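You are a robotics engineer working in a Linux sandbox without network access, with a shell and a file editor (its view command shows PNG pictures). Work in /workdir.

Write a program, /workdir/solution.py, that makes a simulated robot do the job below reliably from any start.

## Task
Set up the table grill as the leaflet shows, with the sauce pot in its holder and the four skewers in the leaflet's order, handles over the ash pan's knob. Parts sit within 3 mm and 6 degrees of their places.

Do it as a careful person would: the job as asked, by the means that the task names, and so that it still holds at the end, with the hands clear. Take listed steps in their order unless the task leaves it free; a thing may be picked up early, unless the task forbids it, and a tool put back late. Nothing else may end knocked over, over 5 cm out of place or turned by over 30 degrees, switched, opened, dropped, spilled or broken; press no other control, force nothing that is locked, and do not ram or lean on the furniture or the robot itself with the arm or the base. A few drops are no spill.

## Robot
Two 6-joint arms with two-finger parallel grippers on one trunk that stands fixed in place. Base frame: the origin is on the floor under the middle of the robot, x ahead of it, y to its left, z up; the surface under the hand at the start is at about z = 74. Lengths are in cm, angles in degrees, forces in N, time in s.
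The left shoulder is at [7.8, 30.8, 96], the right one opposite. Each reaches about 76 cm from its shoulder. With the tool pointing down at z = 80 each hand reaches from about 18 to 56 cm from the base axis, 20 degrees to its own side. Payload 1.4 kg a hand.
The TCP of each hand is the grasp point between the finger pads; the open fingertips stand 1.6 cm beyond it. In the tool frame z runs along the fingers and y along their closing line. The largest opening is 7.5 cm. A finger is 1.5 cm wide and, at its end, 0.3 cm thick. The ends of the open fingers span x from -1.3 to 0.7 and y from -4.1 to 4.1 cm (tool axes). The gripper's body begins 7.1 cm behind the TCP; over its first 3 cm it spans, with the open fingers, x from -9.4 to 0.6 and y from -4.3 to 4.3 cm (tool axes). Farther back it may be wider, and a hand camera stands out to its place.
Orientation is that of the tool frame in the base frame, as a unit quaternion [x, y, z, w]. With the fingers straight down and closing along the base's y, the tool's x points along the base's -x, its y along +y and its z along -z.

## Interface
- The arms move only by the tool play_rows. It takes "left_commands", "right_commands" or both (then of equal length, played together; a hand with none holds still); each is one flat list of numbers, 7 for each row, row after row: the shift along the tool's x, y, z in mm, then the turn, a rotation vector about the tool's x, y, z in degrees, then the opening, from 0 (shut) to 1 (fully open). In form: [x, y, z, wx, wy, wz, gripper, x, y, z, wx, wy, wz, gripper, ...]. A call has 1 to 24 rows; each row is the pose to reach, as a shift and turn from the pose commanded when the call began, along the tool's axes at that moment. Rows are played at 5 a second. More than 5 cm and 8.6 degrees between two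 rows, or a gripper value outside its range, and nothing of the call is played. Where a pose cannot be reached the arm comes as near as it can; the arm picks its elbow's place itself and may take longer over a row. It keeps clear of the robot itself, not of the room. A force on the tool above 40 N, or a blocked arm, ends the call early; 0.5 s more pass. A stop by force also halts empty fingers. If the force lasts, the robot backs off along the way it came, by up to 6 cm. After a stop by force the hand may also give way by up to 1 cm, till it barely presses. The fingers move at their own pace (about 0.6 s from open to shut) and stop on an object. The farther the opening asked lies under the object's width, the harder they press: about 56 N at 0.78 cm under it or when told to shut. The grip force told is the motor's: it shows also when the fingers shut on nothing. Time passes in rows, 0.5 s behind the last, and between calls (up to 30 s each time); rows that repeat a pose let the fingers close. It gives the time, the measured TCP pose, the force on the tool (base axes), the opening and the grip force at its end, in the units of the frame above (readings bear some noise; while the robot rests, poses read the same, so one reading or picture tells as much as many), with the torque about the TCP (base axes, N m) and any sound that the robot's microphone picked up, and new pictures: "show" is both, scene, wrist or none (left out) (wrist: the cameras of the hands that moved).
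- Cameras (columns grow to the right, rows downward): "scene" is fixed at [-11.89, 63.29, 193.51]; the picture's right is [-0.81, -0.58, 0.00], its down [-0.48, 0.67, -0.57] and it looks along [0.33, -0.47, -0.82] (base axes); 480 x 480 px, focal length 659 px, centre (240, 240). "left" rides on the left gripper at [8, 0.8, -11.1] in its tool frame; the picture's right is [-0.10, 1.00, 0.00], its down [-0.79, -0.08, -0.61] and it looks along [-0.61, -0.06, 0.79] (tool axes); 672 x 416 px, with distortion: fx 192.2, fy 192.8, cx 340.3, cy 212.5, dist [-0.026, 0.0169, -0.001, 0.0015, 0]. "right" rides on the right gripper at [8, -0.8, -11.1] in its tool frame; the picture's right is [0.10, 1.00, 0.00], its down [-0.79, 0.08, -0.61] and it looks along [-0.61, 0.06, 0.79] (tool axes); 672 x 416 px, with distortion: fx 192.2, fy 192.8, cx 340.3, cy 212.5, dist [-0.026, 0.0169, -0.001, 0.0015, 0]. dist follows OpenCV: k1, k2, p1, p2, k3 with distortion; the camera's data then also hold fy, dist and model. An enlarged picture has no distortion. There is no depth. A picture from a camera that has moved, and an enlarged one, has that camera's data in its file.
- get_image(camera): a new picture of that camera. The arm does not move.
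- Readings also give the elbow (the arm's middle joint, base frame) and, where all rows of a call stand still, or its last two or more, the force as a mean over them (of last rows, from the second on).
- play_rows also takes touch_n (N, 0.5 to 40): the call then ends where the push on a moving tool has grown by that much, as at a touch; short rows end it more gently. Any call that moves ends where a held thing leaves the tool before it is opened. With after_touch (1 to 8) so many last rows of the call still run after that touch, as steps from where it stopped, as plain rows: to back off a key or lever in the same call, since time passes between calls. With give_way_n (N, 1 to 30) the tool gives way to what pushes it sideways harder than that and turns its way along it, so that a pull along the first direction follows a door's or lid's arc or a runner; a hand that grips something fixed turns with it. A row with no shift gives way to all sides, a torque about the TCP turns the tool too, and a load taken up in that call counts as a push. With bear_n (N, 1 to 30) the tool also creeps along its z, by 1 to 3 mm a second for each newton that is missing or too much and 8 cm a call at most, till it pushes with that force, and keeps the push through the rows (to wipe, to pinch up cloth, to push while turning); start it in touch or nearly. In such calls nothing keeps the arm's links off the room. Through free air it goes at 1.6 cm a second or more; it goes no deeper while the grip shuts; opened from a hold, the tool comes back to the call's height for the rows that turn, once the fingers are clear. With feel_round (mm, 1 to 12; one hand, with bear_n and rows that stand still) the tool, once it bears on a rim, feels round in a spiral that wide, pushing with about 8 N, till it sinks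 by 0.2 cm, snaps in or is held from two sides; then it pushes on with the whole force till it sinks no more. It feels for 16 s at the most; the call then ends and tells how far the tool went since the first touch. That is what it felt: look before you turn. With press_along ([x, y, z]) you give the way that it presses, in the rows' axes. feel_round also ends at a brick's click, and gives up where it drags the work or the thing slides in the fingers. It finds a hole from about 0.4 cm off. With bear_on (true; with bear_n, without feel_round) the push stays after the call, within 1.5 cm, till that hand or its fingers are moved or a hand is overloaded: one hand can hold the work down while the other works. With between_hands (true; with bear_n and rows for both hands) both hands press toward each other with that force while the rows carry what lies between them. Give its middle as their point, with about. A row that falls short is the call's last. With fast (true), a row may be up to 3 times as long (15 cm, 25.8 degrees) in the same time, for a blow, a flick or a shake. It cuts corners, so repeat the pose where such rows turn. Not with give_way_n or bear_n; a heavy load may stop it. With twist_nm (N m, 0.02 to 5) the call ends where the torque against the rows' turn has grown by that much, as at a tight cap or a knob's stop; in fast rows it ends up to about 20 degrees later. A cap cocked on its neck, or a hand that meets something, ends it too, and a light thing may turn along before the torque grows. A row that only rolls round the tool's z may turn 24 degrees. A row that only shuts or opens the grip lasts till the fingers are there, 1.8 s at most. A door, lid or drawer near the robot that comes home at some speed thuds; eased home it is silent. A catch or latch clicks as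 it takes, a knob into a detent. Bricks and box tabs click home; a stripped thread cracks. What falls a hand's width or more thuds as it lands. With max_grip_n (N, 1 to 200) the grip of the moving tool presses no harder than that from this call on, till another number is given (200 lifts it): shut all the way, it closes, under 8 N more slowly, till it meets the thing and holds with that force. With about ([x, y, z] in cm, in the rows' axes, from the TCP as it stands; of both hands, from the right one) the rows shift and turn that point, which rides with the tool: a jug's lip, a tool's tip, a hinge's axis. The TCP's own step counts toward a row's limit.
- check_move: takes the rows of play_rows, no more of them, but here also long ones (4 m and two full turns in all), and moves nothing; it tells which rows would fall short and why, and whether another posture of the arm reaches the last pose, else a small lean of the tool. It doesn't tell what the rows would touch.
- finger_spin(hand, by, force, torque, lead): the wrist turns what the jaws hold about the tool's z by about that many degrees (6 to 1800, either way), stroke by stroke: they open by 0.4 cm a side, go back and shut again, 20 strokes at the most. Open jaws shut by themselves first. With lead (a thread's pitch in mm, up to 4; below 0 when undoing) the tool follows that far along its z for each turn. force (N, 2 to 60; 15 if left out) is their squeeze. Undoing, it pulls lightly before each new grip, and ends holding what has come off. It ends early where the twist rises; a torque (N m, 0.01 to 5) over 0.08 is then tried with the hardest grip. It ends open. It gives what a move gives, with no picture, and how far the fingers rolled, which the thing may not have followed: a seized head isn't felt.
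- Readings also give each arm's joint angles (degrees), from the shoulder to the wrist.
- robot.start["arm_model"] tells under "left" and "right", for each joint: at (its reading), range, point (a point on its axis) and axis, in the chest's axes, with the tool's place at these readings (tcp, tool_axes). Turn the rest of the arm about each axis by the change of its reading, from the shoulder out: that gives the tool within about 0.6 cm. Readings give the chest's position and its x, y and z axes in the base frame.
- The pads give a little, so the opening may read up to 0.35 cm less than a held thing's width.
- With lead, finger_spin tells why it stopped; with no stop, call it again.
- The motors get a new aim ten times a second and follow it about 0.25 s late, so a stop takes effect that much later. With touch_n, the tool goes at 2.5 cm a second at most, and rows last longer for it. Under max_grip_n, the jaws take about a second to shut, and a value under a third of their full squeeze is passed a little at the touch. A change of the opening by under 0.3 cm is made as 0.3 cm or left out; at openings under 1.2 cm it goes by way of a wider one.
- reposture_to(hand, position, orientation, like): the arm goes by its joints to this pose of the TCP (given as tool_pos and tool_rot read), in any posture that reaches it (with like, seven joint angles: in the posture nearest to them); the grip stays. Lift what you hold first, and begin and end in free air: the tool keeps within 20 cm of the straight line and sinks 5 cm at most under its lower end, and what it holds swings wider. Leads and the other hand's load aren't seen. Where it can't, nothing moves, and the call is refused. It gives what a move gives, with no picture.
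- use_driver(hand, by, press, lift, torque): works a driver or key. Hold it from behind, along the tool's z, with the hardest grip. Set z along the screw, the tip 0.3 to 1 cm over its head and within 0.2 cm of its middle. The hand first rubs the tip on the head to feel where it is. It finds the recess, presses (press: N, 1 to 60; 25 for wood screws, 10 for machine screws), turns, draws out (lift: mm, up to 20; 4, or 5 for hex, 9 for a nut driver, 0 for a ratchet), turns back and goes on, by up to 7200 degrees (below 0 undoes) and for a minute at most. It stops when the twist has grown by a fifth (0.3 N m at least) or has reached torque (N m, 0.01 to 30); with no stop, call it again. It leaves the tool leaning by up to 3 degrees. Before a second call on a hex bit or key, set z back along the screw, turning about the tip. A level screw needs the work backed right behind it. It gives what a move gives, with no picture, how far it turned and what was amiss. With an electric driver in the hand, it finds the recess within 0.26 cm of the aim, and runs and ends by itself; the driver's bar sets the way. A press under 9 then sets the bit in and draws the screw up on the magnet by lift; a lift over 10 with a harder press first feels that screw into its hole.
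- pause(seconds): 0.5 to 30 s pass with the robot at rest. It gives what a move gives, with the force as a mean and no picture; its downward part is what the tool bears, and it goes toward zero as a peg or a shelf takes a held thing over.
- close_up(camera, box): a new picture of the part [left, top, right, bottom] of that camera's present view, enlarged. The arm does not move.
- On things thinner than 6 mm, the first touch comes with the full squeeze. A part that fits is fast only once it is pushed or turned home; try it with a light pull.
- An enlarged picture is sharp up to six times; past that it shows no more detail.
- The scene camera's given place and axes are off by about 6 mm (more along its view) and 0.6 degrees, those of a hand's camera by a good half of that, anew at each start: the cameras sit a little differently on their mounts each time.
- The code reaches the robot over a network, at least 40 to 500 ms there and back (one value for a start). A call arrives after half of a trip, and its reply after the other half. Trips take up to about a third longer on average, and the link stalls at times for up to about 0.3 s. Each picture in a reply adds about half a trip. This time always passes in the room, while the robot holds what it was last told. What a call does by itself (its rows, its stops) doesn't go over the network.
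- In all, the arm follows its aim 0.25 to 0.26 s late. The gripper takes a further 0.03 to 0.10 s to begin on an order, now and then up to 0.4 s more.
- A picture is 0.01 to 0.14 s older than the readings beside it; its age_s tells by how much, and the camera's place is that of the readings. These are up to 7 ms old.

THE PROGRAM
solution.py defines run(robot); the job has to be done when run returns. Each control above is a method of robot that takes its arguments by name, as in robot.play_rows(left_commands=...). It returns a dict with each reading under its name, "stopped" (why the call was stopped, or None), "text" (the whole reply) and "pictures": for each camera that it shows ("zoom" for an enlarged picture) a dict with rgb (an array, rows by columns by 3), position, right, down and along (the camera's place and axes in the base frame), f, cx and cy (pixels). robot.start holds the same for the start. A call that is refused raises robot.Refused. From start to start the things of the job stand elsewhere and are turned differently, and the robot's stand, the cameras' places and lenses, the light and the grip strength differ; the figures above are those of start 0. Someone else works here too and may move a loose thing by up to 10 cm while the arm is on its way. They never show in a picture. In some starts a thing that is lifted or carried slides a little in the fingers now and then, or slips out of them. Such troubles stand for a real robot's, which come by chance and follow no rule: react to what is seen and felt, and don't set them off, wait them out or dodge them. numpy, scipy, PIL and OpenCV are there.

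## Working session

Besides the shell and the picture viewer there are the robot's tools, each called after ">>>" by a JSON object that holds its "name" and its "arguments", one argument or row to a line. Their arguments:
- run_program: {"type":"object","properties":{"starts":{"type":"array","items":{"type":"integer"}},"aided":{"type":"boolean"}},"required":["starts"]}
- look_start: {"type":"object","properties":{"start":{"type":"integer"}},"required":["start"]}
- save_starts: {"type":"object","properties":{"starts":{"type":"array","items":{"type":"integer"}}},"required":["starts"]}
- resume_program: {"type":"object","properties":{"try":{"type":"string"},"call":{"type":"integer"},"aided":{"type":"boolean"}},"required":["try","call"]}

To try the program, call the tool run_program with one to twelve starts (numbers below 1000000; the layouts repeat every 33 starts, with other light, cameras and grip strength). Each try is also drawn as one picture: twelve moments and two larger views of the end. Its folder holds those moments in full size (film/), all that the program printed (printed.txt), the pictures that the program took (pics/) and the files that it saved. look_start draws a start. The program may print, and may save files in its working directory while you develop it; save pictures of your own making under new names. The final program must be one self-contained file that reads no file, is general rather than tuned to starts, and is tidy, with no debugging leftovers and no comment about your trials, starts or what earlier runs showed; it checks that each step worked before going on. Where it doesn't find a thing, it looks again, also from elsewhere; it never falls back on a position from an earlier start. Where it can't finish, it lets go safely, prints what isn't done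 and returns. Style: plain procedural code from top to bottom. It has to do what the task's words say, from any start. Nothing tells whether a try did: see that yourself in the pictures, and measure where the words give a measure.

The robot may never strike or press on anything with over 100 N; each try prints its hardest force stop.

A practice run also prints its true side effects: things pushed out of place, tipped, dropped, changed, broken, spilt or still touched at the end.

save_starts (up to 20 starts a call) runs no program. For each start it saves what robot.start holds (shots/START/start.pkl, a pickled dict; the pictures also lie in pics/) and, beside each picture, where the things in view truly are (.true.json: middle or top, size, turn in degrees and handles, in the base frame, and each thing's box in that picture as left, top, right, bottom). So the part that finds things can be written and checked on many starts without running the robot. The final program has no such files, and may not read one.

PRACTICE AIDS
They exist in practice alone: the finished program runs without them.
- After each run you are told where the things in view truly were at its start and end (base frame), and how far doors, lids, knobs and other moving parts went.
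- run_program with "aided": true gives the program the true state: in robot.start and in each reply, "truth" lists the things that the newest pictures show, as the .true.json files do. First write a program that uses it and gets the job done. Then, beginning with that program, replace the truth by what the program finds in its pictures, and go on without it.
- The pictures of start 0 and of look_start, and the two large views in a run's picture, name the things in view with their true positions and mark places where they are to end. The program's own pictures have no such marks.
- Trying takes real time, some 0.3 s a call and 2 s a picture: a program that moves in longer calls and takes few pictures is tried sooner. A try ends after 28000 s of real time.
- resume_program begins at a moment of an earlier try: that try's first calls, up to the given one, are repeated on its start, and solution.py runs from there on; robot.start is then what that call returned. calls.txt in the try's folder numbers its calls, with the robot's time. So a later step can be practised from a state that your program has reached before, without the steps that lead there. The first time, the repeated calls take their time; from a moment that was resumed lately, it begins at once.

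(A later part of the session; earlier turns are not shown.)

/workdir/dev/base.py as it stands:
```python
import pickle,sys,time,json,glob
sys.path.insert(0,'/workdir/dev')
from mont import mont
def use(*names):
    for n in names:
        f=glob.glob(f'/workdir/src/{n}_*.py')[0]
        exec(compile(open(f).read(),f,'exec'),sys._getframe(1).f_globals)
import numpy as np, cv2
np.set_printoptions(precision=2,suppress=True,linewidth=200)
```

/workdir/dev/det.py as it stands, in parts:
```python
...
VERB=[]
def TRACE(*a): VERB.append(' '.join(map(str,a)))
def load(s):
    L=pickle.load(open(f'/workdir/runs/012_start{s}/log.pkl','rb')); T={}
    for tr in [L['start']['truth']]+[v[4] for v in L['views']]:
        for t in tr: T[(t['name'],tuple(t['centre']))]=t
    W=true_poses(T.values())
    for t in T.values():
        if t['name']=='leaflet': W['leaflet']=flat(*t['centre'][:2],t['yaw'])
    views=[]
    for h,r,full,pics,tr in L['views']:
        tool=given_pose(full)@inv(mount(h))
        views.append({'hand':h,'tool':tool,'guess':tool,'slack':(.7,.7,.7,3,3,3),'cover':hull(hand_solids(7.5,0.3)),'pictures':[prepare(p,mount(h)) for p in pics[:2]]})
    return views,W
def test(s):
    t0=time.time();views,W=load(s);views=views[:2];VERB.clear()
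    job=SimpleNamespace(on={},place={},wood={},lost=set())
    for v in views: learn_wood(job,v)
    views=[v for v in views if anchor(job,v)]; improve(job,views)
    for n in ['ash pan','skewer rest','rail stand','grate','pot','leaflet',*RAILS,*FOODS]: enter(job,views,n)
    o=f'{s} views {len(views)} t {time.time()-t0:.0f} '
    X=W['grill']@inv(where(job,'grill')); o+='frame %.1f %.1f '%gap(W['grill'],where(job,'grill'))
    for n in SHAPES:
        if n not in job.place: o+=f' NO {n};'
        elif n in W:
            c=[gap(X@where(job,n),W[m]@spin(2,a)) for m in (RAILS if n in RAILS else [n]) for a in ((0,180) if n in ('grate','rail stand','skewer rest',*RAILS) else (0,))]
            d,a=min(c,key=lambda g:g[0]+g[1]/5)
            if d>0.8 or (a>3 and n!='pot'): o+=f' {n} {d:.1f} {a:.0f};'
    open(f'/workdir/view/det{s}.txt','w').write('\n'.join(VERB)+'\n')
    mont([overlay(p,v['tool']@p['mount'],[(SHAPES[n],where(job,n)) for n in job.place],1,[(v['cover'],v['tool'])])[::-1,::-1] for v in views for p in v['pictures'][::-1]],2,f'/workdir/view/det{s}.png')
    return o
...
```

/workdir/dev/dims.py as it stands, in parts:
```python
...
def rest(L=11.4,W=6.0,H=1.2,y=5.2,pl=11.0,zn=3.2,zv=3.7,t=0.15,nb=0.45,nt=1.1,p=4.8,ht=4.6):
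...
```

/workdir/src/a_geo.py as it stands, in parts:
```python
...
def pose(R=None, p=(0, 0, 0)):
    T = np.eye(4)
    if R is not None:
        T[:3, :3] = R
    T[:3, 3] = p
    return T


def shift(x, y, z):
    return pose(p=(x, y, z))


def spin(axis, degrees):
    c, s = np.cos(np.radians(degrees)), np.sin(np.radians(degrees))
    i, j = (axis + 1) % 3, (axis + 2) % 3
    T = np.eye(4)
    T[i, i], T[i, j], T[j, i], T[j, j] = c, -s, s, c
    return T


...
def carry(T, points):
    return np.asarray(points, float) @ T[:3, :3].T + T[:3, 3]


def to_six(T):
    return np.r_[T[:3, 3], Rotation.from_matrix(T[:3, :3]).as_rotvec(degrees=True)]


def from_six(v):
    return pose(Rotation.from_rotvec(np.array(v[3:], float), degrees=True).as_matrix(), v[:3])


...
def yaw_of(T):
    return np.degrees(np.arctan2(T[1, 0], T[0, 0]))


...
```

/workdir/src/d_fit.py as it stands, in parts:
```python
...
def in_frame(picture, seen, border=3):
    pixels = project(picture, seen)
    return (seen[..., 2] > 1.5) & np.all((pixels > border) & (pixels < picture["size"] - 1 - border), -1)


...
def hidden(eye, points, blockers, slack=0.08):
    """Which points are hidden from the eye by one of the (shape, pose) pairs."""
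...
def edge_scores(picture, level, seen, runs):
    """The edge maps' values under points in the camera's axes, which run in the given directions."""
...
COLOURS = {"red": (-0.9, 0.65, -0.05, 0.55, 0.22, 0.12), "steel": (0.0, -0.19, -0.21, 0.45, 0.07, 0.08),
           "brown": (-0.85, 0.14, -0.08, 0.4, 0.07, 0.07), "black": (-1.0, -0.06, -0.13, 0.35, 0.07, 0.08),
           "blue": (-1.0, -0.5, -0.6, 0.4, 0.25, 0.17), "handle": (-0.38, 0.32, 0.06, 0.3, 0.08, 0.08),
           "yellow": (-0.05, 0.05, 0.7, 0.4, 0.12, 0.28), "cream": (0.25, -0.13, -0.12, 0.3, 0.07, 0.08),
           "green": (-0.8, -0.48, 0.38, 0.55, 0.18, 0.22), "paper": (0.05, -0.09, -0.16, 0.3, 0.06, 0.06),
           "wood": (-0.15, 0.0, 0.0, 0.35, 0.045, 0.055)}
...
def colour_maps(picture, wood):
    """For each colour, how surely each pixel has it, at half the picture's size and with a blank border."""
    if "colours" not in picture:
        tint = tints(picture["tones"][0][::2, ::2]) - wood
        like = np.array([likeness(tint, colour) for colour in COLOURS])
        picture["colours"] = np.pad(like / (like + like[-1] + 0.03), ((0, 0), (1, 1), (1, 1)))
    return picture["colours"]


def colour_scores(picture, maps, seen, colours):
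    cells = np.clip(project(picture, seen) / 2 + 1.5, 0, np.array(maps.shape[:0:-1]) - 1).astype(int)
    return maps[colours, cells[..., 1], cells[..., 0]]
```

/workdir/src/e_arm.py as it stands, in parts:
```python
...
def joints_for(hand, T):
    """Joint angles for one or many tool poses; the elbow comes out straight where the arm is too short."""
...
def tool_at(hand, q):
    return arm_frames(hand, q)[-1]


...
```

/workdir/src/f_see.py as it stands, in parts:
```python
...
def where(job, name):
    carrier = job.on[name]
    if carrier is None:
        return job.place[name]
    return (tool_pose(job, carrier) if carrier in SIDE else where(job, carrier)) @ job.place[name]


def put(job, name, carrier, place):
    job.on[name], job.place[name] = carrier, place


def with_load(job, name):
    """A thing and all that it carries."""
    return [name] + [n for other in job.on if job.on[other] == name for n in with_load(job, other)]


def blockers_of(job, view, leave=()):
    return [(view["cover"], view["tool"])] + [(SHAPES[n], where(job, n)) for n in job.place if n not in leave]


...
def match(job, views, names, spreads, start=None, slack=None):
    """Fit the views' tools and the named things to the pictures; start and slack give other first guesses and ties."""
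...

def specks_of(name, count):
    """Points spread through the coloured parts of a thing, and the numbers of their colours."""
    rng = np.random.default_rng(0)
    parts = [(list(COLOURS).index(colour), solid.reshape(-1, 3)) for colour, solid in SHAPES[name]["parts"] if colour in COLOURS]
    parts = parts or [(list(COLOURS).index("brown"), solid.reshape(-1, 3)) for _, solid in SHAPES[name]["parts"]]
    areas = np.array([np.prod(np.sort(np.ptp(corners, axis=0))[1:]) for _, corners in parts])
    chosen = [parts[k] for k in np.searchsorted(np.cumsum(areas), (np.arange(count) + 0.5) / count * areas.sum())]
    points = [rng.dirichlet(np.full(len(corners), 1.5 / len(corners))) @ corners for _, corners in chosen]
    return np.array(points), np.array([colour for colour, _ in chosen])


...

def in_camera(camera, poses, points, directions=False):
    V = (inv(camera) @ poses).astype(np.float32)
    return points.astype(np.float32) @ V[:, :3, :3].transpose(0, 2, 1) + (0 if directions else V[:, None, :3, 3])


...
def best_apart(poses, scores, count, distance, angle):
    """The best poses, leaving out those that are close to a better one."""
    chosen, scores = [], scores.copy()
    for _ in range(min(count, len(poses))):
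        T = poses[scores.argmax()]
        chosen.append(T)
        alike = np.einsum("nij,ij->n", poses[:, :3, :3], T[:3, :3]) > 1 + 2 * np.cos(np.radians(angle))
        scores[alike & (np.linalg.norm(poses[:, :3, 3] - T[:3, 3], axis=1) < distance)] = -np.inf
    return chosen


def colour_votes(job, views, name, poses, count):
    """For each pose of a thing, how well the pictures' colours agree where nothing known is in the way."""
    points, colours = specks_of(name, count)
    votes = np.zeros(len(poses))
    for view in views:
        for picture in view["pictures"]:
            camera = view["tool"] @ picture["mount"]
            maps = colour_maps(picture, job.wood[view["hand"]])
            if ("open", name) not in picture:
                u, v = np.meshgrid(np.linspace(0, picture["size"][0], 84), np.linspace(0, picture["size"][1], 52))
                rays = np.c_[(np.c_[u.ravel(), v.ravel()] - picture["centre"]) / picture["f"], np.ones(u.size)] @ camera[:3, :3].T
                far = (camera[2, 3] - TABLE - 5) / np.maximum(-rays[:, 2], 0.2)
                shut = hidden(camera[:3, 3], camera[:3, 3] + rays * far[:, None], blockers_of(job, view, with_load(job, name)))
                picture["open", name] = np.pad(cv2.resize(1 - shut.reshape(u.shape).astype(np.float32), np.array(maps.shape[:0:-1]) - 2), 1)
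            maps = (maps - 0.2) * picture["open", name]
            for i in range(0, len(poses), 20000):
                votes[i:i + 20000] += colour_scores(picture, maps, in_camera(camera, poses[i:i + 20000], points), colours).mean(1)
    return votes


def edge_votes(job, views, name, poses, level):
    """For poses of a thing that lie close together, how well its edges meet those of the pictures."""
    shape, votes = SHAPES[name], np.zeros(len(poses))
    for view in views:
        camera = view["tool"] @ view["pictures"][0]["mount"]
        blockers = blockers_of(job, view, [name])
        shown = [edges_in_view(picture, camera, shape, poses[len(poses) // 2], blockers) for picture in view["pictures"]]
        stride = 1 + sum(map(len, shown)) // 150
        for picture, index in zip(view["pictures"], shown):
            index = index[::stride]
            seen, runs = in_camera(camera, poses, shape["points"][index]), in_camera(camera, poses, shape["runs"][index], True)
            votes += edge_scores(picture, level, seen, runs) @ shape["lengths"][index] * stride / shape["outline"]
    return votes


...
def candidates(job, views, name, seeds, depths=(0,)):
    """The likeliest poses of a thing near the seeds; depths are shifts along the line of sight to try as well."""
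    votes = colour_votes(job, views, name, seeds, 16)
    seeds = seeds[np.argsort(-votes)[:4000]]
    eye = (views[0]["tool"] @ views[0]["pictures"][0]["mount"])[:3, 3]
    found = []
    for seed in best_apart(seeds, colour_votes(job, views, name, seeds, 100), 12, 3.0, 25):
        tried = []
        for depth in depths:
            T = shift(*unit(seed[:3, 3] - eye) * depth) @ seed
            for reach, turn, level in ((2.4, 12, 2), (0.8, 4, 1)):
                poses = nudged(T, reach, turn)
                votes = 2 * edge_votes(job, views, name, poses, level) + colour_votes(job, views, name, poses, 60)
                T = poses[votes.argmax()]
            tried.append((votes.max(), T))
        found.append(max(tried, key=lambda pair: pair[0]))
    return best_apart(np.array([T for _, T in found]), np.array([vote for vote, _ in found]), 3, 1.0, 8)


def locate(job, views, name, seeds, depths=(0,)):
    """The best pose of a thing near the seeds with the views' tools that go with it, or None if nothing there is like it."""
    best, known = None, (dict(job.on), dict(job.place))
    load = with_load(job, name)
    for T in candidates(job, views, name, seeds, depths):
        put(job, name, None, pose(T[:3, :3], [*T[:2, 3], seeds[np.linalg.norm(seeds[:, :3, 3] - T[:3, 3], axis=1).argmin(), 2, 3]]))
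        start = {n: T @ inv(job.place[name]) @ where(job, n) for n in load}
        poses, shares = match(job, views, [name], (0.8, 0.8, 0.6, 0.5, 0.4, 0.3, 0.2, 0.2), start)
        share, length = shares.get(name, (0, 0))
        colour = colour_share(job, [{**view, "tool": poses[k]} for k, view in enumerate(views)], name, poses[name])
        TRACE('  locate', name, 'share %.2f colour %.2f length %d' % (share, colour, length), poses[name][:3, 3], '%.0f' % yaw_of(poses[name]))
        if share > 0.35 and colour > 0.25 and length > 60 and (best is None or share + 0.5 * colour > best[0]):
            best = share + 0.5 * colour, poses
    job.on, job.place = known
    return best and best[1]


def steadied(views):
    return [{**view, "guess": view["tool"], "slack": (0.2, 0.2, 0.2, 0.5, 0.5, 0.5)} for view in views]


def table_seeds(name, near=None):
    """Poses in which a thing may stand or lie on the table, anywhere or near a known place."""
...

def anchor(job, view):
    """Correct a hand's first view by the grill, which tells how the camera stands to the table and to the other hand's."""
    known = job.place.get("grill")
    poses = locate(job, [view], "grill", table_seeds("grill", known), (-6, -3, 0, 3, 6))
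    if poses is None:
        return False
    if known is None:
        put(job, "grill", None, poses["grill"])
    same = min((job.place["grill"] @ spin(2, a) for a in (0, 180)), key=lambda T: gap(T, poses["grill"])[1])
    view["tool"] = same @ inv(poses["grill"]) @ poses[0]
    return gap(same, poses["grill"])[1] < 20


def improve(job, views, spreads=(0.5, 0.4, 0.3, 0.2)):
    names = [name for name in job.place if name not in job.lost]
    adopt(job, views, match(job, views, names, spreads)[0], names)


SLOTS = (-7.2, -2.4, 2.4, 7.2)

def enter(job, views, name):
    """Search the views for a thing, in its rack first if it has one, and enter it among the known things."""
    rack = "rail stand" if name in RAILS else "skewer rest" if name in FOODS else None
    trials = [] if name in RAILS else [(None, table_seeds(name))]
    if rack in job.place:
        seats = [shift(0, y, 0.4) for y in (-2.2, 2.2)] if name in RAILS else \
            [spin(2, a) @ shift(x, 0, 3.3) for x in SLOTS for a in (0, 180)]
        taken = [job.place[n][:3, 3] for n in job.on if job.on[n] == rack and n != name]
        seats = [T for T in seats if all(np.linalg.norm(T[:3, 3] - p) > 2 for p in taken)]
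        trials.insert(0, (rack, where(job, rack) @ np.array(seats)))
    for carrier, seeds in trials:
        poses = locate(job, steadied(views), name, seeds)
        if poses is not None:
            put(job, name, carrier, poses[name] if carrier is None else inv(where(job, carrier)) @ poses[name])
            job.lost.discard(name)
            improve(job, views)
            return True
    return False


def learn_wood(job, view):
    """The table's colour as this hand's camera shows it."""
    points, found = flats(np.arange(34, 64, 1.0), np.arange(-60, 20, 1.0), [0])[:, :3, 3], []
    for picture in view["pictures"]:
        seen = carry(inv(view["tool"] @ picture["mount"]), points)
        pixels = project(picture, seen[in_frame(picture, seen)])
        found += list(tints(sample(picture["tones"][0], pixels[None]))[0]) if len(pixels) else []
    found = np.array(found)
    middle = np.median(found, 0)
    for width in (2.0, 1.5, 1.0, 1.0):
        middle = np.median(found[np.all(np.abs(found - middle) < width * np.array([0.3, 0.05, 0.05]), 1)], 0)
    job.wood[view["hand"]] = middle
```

View /workdir/view/det13.png

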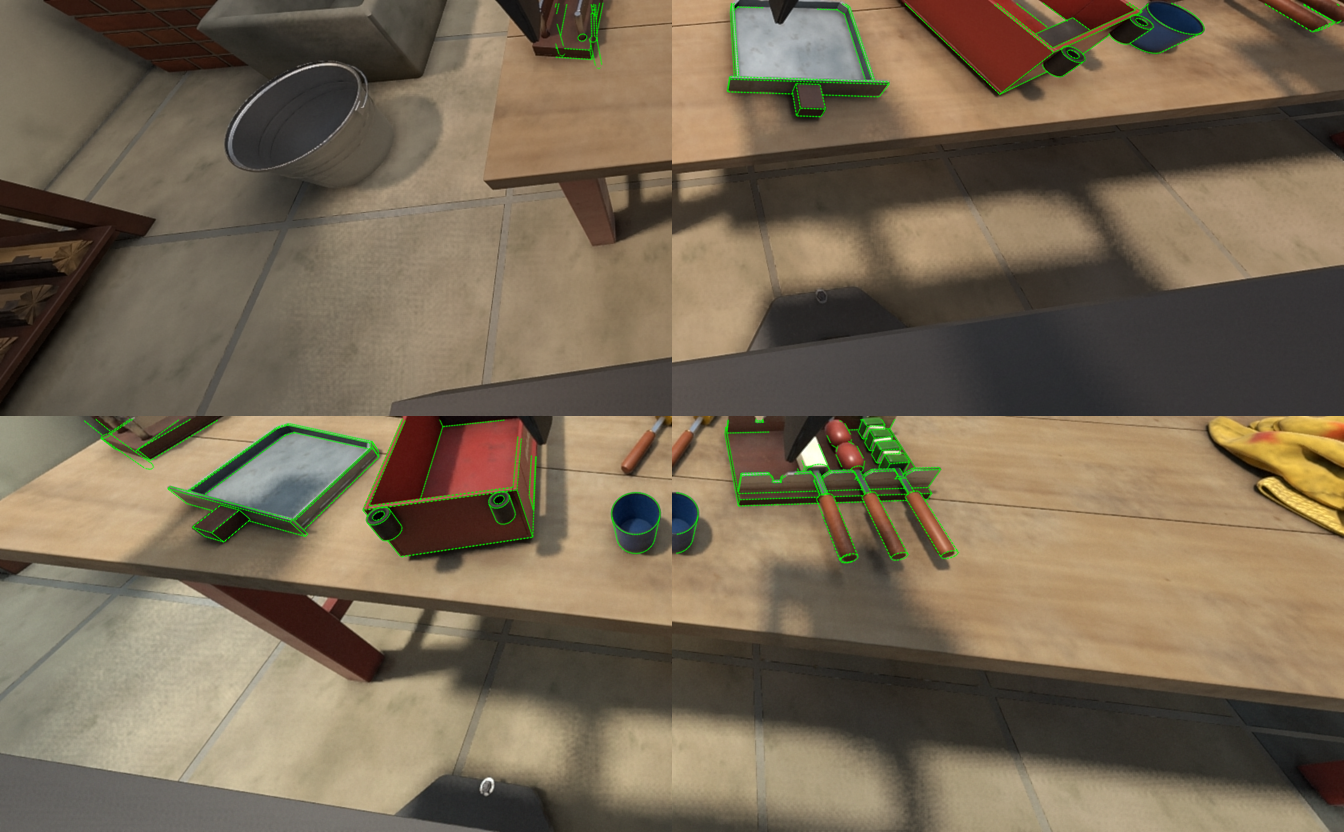

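```bash
cd /workdir && cat >> src/e_arm.py <<'EOF'


# The tool truly lies off its readings. job.error[hand] holds what explains that: six joint offsets, a turn of the tool
# and a shift of the base; job.doubt[hand] is their covariance.

ERROR_AT_FIRST = np.array([1.0] * 6 + [2.5] * 3 + [0.3] * 3)
ERROR_PER_MOVE = np.array([0.15] * 6 + [0.15] * 3 + [0.12] * 3)


def read_pose(reply, hand):
    return pose(Rotation.from_quat(reply[hand + "_tool_rot"]).as_matrix(), reply[hand + "_tool_pos"])


def read_joints(reply, hand):
    return np.delete(np.array(reply[hand + "_joint angles"], float), 2)


def corrected(hand, error, q, read):
    return shift(*error[9:]) @ tool_at(hand, q + error[:6]) @ inv(tool_at(hand, q)) @ read @ from_six([0, 0, 0, *error[6:9]])


def tool_pose(job, hand):
    return corrected(hand, job.error[hand], read_joints(job.reply, hand), read_pose(job.reply, hand))


def joints_to(job, hand, T):
    """The joint readings at which the tool truly has these poses."""
    error = job.error[hand]
    return joints_for(hand, shift(*-error[9:]) @ T @ inv(from_six([0, 0, 0, *error[6:9]]))) - error[:6]


def learn_error(job, view):
    hand, q = view["hand"], view["joints"]
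    moved = np.abs(q - job.last_seen_at.get(hand, q)).max()
    P = job.doubt[hand] + np.diag(ERROR_PER_MOVE ** 2) * (0.3 + min(moved / 20, 3))
    for _ in range(2):
        now = corrected(hand, job.error[hand], q, view["read"])
        J = np.array([to_six(inv(now) @ corrected(hand, job.error[hand] + 0.01 * d, q, view["read"])) / 0.01 for d in np.eye(12)]).T
        gain = P @ J.T @ np.linalg.inv(J @ P @ J.T + np.eye(6) * 0.02 ** 2)
        job.error[hand] = job.error[hand] + gain @ to_six(inv(now) @ view["tool"])
    job.doubt[hand], job.last_seen_at[hand] = P - gain @ J @ P, q
EOF
python3 - <<'EOF'
p='/workdir/src/d_fit.py'; t=open(p).read()
t=t.replace('''        picture["colours"] = np.pad(like / (like + like[-1] + 0.03), ((0, 0), (1, 1), (1, 1)))
''','''        sure = like / (like + like[-1] + 0.03)
        sure[-1] = like[-1] / (like[-1] + 0.1)
        picture["colours"] = np.pad(sure, ((0, 0), (1, 1), (1, 1)))
''')
open(p,'w').write(t)
p='/workdir/src/f_see.py'; t=open(p).read()
a=t.index('def specks_of'); b=t.index('def in_camera')
t=t[:a]+'''def specks_of(name, count, halo=0):
    """Points spread through the coloured parts of a thing, others on the wood around it, and their colours' numbers."""
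    rng, shape = np.random.default_rng(0), SHAPES[name]
    parts = [(list(COLOURS).index(colour), solid.reshape(-1, 3)) for colour, solid in shape["parts"] if colour in COLOURS]
    parts = parts or [(list(COLOURS).index("brown"), solid.reshape(-1, 3)) for _, solid in shape["parts"]]
    areas = np.array([np.prod(np.sort(np.ptp(corners, axis=0))[1:]) for _, corners in parts])
    chosen = [parts[k] for k in np.searchsorted(np.cumsum(areas), (np.arange(count) + 0.5) / count * areas.sum())]
    points = [rng.dirichlet(np.full(len(corners), 1.5 / len(corners))) @ corners for _, corners in chosen]
    for angle in np.arange(halo) * 2 * np.pi / max(halo, 1):
        way = np.array([np.cos(angle), np.sin(angle), 0])
        points.append(shape["middle"] * [1, 1, 0] + way / np.abs(way / (np.ptp(shape["corners"], axis=0) / 2 + 3)).max())
    return np.array(points), np.array([colour for colour, _ in chosen] + [len(COLOURS) - 1] * halo)


def colour_share(job, views, name, T):
    """How much of the thing's visible surface has the right colour, for the worst of its main colours."""
    points, colours = specks_of(name, 150)
    points, total, count = carry(T, points), np.zeros(len(COLOURS)), np.full(len(COLOURS), 2.0)
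    for view in views:
        camera = view["tool"] @ view["pictures"][0]["mount"]
        clear = ~hidden(camera[:3, 3], points, blockers_of(job, view, [name]))
        seen = carry(inv(camera), points)
        for picture in view["pictures"]:
            shown = clear & in_frame(picture, seen)
            scores = colour_scores(picture, colour_maps(picture, job.wood[view["hand"]]), seen[shown], colours[shown])
            total += np.bincount(colours[shown], scores, len(COLOURS))
            count += np.bincount(colours[shown], None, len(COLOURS))
    return (total / count)[np.bincount(colours, None, len(COLOURS)) > 36].min()


'''+t[b:]
t=t.replace('''def colour_votes(job, views, name, poses, count):''','''def colour_votes(job, views, name, poses, count, halo=0):''').replace("points, colours = specks_of(name, count)\n    votes","points, colours = specks_of(name, count, halo)\n    votes")
t=t.replace("votes += edge_scores(picture, level, seen, runs) @","votes += (edge_scores(picture, level, seen, runs) - 0.08) @")
t=t.replace('''    votes = colour_votes(job, views, name, seeds, 16)
''','''    votes = colour_votes(job, views, name, seeds, 16, 8)
''').replace("colour_votes(job, views, name, seeds, 100), 12","colour_votes(job, views, name, seeds, 100, 40), 12")
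a=t.index('def locate'); b=t.index('def steadied')
t=t[:a]+'''def locate(job, views, name, guesses, carrier=None):
    """The guess that fits best, as its mark and the fitted poses; None if the pictures bear out none of them.

    Each guess is a pose that the pictures suggest and the nearest pose in which the thing could rest.
    """
    best, known = None, (dict(job.on), dict(job.place))
    for T, resting in guesses:
        put(job, name, carrier, resting if carrier is None else inv(where(job, carrier)) @ resting)
        start = {n: T @ inv(resting) @ where(job, n) for n in with_load(job, name)}
        poses, shares = match(job, views, [name], (0.8, 0.8, 0.6, 0.5, 0.4, 0.3, 0.2, 0.2), start)
        share, length = shares.get(name, (0, 0))
        colour = colour_share(job, [{**view, "tool": poses[k]} for k, view in enumerate(views)], name, poses[name])
        TRACE('  locate', name, 'share %.2f colour %.2f length %d' % (share, colour, length), poses[name][:3, 3], '%.0f' % yaw_of(poses[name]))
        if share > 0.45 and colour > 0.3 and length > 100 and (best is None or share + 0.5 * colour > best[0]):
            best = share + 0.5 * colour, poses
    job.on, job.place = known
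    return best


'''+t[b:]
a=t.index('def anchor'); b=t.index('def improve')
t=t[:a]+'''def anchor(job, views):
    """Correct the hands' first views by the grill; it tells how each camera stands to the table and to the other one."""
    found = []
    for view in views:
        guesses = candidates(job, [view], "grill", table_seeds("grill"), (-6, -3, 0, 3, 6))
        guesses += [(T @ spin(2, 180), resting @ spin(2, 180)) for T, resting in guesses[:1]]
        found.append((locate(job, [view], "grill", guesses) or (0, None), view))
    (_, best), _ = max(found, key=lambda pair: pair[0][0])
    good = []
    for (mark, poses), view in found:
        if mark > 0.8:
            same = min((best["grill"] @ spin(2, a) for a in (0, 180)), key=lambda T: gap(T, poses["grill"])[1])
            if np.all(np.array(gap(same, poses["grill"])) < (12, 15)):
                put(job, "grill", None, best["grill"])
                view["tool"] = same @ inv(poses["grill"]) @ poses[0]
                good.append(view)
    return good


'''+t[b:]
a=t.index('def enter'); b=t.index('def learn_wood')
t=t[:a]+'''def enter(job, views, name, near=None):
    """Search the views for a thing, in its rack first if it has one, and enter it among the known things."""
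    rack, found = "rail stand" if name in RAILS else "skewer rest" if name in FOODS else None, None
    if rack in job.place:
        seats = [shift(0, y, 0.4) for y in (-2.2, 2.2)] if name in RAILS else [spin(2, a) @ shift(x, 0, 3.3) for x in SLOTS for a in (0, 180)]
        taken = [job.place[n][:3, 3] for n in job.on if job.on[n] == rack and n != name]
        seats = where(job, rack) @ np.array([T for T in seats if all(np.linalg.norm(T[:3, 3] - p) > 2 for p in taken)])
        seats = seats[np.argsort(-colour_votes(job, views, name, seats, 100))[:2]]
        found = locate(job, steadied(views), name, zip(seats, seats), rack)
    if found is None and name not in RAILS:
        rack, found = None, locate(job, steadied(views), name, candidates(job, views, name, table_seeds(name, near)))
    if found is not None:
        put(job, name, rack, found[1][name] if rack is None else inv(found[1][rack]) @ found[1][name])
        job.lost.discard(name)
        improve(job, views)
    return found is not None


'''+t[b:]
t=t.replace('''            tried.append((votes.max(), T))
''','''            tried.append((votes.max(), T, pose(T[:3, :3], [*T[:2, 3], seed[2, 3]])))
''').replace('''        found.append(max(tried, key=lambda pair: pair[0]))
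    return best_apart(np.array([T for _, T in found]), np.array([vote for vote, _ in found]), 3, 1.0, 8)
''','''        found.append(max(tried, key=lambda trial: trial[0]))
    votes, poses, resting = map(np.array, zip(*found))
    return [(poses[k], resting[k]) for k in best_apart(poses, votes, 3, 1.0, 8)]
''').replace('''    for seed in best_apart(seeds, colour_votes(job, views, name, seeds, 100, 40), 12, 3.0, 25):''','''    for seed in seeds[best_apart(seeds, colour_votes(job, views, name, seeds, 100, 40), 12, 3.0, 25)]:''').replace('''        T = poses[scores.argmax()]
        chosen.append(T)
''','''        chosen.append(scores.argmax())
        T = poses[chosen[-1]]
''').replace('"""The best poses, leaving','"""The numbers of the best poses, leaving')
open(p,'w').write(t)
p='/workdir/dev/det.py'; t=open(p).read()
t=t.replace("views.append({'hand':h,","views.append({'hand':h,'read':tool,'joints':read_joints(r,h),")
t=t.replace("views=views[:2];VERB","later=views[2:];views=views[:2];VERB").replace("lost=set())","lost=set(),error={h:np.zeros(12) for h in SIDE},doubt={h:np.diag(ERROR_AT_FIRST**2) for h in SIDE},last_seen_at={})")
t=t.replace("""    views=[v for v in views if anchor(job,v)]; improve(job,views)
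""","""    views=anchor(job,views)
    if not views: return f'{s} no grill'
    improve(job,views)
    for v in views: learn_error(job,v)
    for v in later:
        if v['hand'] in job.last_seen_at:
            v['tool']=v['guess']=corrected(v['hand'],job.error[v['hand']],v['joints'],v['read']);v['slack']=(.6,.6,.6,1,1,1);views.append(v)
    improve(job,views,(1,1,1,.8,.6,.4,.3,.2))
""")
open(p,'w').write(t)
EOF
cd dev && export OMP_NUM_THREADS=1 OPENBLAS_NUM_THREADS=1 && time python3 det.py
```

```text
1 views 4 t 24 frame 1.3 0.4  NO grate; NO skewer rest; NO second rail; sausage 51.1 25; maize 4.0 13; pepper 2.7 3; NO cheese;
3 views 4 t 17 frame 1.1 179.1  ash pan 76.8 180; grate 59.7 1; rail stand 98.0 0; skewer rest 69.3 1; pot 34.4 172; first rail 98.2 3; NO second rail; sausage 73.7 179; maize 56.4 179; pepper 82.7 179; cheese 64.8 179;
5 views 4 t 23 frame 0.9 1.3  NO skewer rest; first rail 0.3 4; NO second rail; NO sausage; maize 4.0 6; pepper 1.4 1; NO cheese;
9 views 2 t 14 frame 1.2 3.0  NO grate; rail stand 1.5 1; NO skewer rest; first rail 1.8 4; NO second rail; sausage 73.7 151; maize 6.8 3; pepper 2.6 2; NO cheese;
11 no grill
12 views 2 t 13 frame 1.3 0.3  NO grate; NO skewer rest; first rail 1.2 9; NO second rail; NO sausage; maize 0.5 5; pepper 2.4 7; cheese 2.3 3;
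13 views 4 t 23 frame 0.8 0.3  NO skewer rest; first rail 0.5 4; NO second rail; sausage 45.7 168; maize 0.2 5; pepper 2.8 6; NO cheese;
14 no grill
15 views 4 t 24 frame 0.8 0.5  NO skewer rest; NO second rail; NO sausage; maize 0.2 3; pepper 1.9 15; NO cheese;
19 views 4 t 24 frame 0.5 0.8  NO skewer rest; first rail 0.9 4; NO second rail; NO sausage; maize 2.4 6; pepper 2.1 5; NO cheese;
20 views 4 t 25 frame 1.3 1.3  NO skewer rest; sausage 32.8 80; maize 1.5 12; pepper 2.7 4; NO cheese;
23 views 4 t 19 frame 0.8 0.5  NO second rail; maize 7.1 180; cheese 0.3 3;
real	1m50.418s
user	3m26.101s
sys	0m8.134s
```

```bash
cd /workdir && cat view/det13.txt | cut -c10-90 | grep -v "grill"; grep grill view/det{3,11,14}.txt | cut -c9-100; python3 -c "
import cv2
a=cv2.imread('view/det14.png') if 0 else None
b=cv2.imread('view/det13.png');cv2.imwrite('view/a.png',b[832:])"
```

```text
ash pan share 0.79 colour 0.73 length 5178 [37.04 15.29 73.99] -98
ash pan share 0.54 colour 0.74 length 6023 [48.73 13.36 73.99] 80
ash pan share 0.75 colour 0.71 length 5185 [36.85 15.44 74.  ] -99
skewer rest share 0.35 colour 0.51 length 4656 [55.18 37.23 74.  ] -11
skewer rest share 0.35 colour 0.46 length 4635 [55.46 36.96 74.  ] 168
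skewer rest share 0.32 colour 0.54 length 4275 [56.79 35.78 74.  ] 156
rail stand share 0.75 colour 0.67 length 2136 [56.98 34.84 74.  ] 169
rail stand share 0.76 colour 0.69 length 2136 [57.   34.92 74.  ] -11
rail stand share 0.75 colour 0.68 length 2134 [56.78 34.85 74.  ] -11
grate share 0.83 colour 0.78 length 8637 [60.8  16.23 74.  ] 86
grate share 0.14 colour 0.49 length 11274 [ 34.15 -43.14  74.01] 3
grate share 0.10 colour 0.47 length 15761 [ 31.67 -44.3   74.  ] 103
pot share 0.85 colour 0.85 length 790 [ 39.42 -28.99  74.  ] -16
pot share 0.85 colour 0.84 length 787 [ 39.39 -28.99  74.  ] -0
pot share 0.30 colour 0.32 length 754 [ 40.64 -33.59  74.  ] -8
leaflet share 0.72 colour 0.77 length 1670 [ 85.67 -34.61  74.  ] -82
leaflet share 0.50 colour 0.70 length 1669 [ 84.54 -30.79  74.  ] -82
leaflet share 0.46 colour 0.68 length 1660 [ 84.58 -29.23  74.  ] -83
first rail share 0.74 colour 0.61 length 1443 [57.66 37.59 74.45] -11
first rail share 0.69 colour 0.16 length 1639 [56.77 32.93 74.49] -11
second rail share 0.69 colour 0.16 length 1639 [56.79 32.95 74.49] -11
sausage share 0.42 colour 0.79 length 858 [47.97 -2.89 75.39] -89
sausage share 0.51 colour 0.87 length 593 [47.87 -2.95 75.46] 88
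sausage share 0.49 colour 0.88 length 557 [47.86 -3.07 75.45] -79
maize share 0.63 colour 0.79 length 941 [ 60.74 -31.91  75.4 ] -113
maize share 0.51 colour 0.00 length 899 [ 61.03 -32.13  75.39] 68
maize share 0.27 colour 0.05 length 872 [ 60.85 -33.33  75.39] -87
pepper share 0.50 colour 0.50 length 1446 [ 54.32 -54.52  75.37] -79
pepper share 0.47 colour 0.49 length 1509 [ 53.38 -55.07  75.41] -81
pepper share 0.34 colour 0.43 length 1469 [ 52.51 -54.57  75.38] -110
cheese share 0.26 colour 0.00 length 957 [87.58 -2.   75.37] 27
cheese share 0.26 colour 0.00 length 954 [87.76 -2.22 75.37] -152
cheese share 0.25 colour 0.00 length 957 [87.63 -1.82 75.37] -159
3.txt:  locate grill share 0.79 colour 0.77 length 1305 [51.35 -2.81 74.  ] -179
3.txt:  locate grill share 0.40 colour 0.65 length 1070 [49.72 -9.88 74.  ] -90
3.txt:  locate grill share 0.30 colour 0.62 length 826 [50.44 -6.83 74.  ] 95
3.txt:  locate grill share 0.83 colour 0.74 length 767 [51.44 -2.88 74.  ] 0
3.txt:  locate grill share 0.78 colour 0.76 length 1270 [51.16 -2.56 74.  ] 176
3.txt:  locate grill share 0.78 colour 0.78 length 1260 [51.84 -5.47 74.  ] 170
3.txt:  locate grill share 0.24 colour 0.44 length 1560 [47.32  7.93 74.  ] -140
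3.txt:  locate grill share 0.71 colour 0.81 length 865 [51.2  -2.52 74.  ] -4
11.txt:  locate grill share 0.21 colour 0.20 length 2676 [39.66 24.84 74.  ] -2
11.txt:  locate grill share 0.23 colour 0.40 length 668 [ 51.13 -20.78  74.  ] 107
11.txt:  locate grill share 0.26 colour 0.45 length 650 [ 50.14 -19.13  74.  ] 105
11.txt:  locate grill share 0.39 colour 0.47 length 1127 [32.01 47.28 74.  ] -101
11.txt:  locate grill share 0.31 colour 0.27 length 855 [ 56.02 -59.87  74.  ] 109
11.txt:  locate grill share 0.35 colour 0.33 length 632 [ 61.4  -59.25  74.  ] 141
14.txt:  locate grill share 0.30 colour 0.32 length 1726 [ 45.72 -37.7   74.  ] 159
14.txt:  locate grill share 0.39 colour 0.30 length 1202 [ 34.98 -48.35  74.  ] 108
14.txt:  locate grill share 0.44 colour 0.25 length 1227 [ 40.74 -38.14  74.  ] -90
14.txt:  locate grill share 0.24 colour 0.34 length 2893 [ 43.76 -43.57  74.  ] -173
14.txt:  locate grill share 0.34 colour 0.29 length 2223 [ 47.84 -42.74  74.  ] -170
14.txt:  locate grill share 0.20 colour 0.37 length 3314 [ 40.55 -42.22  74.  ] -155
```

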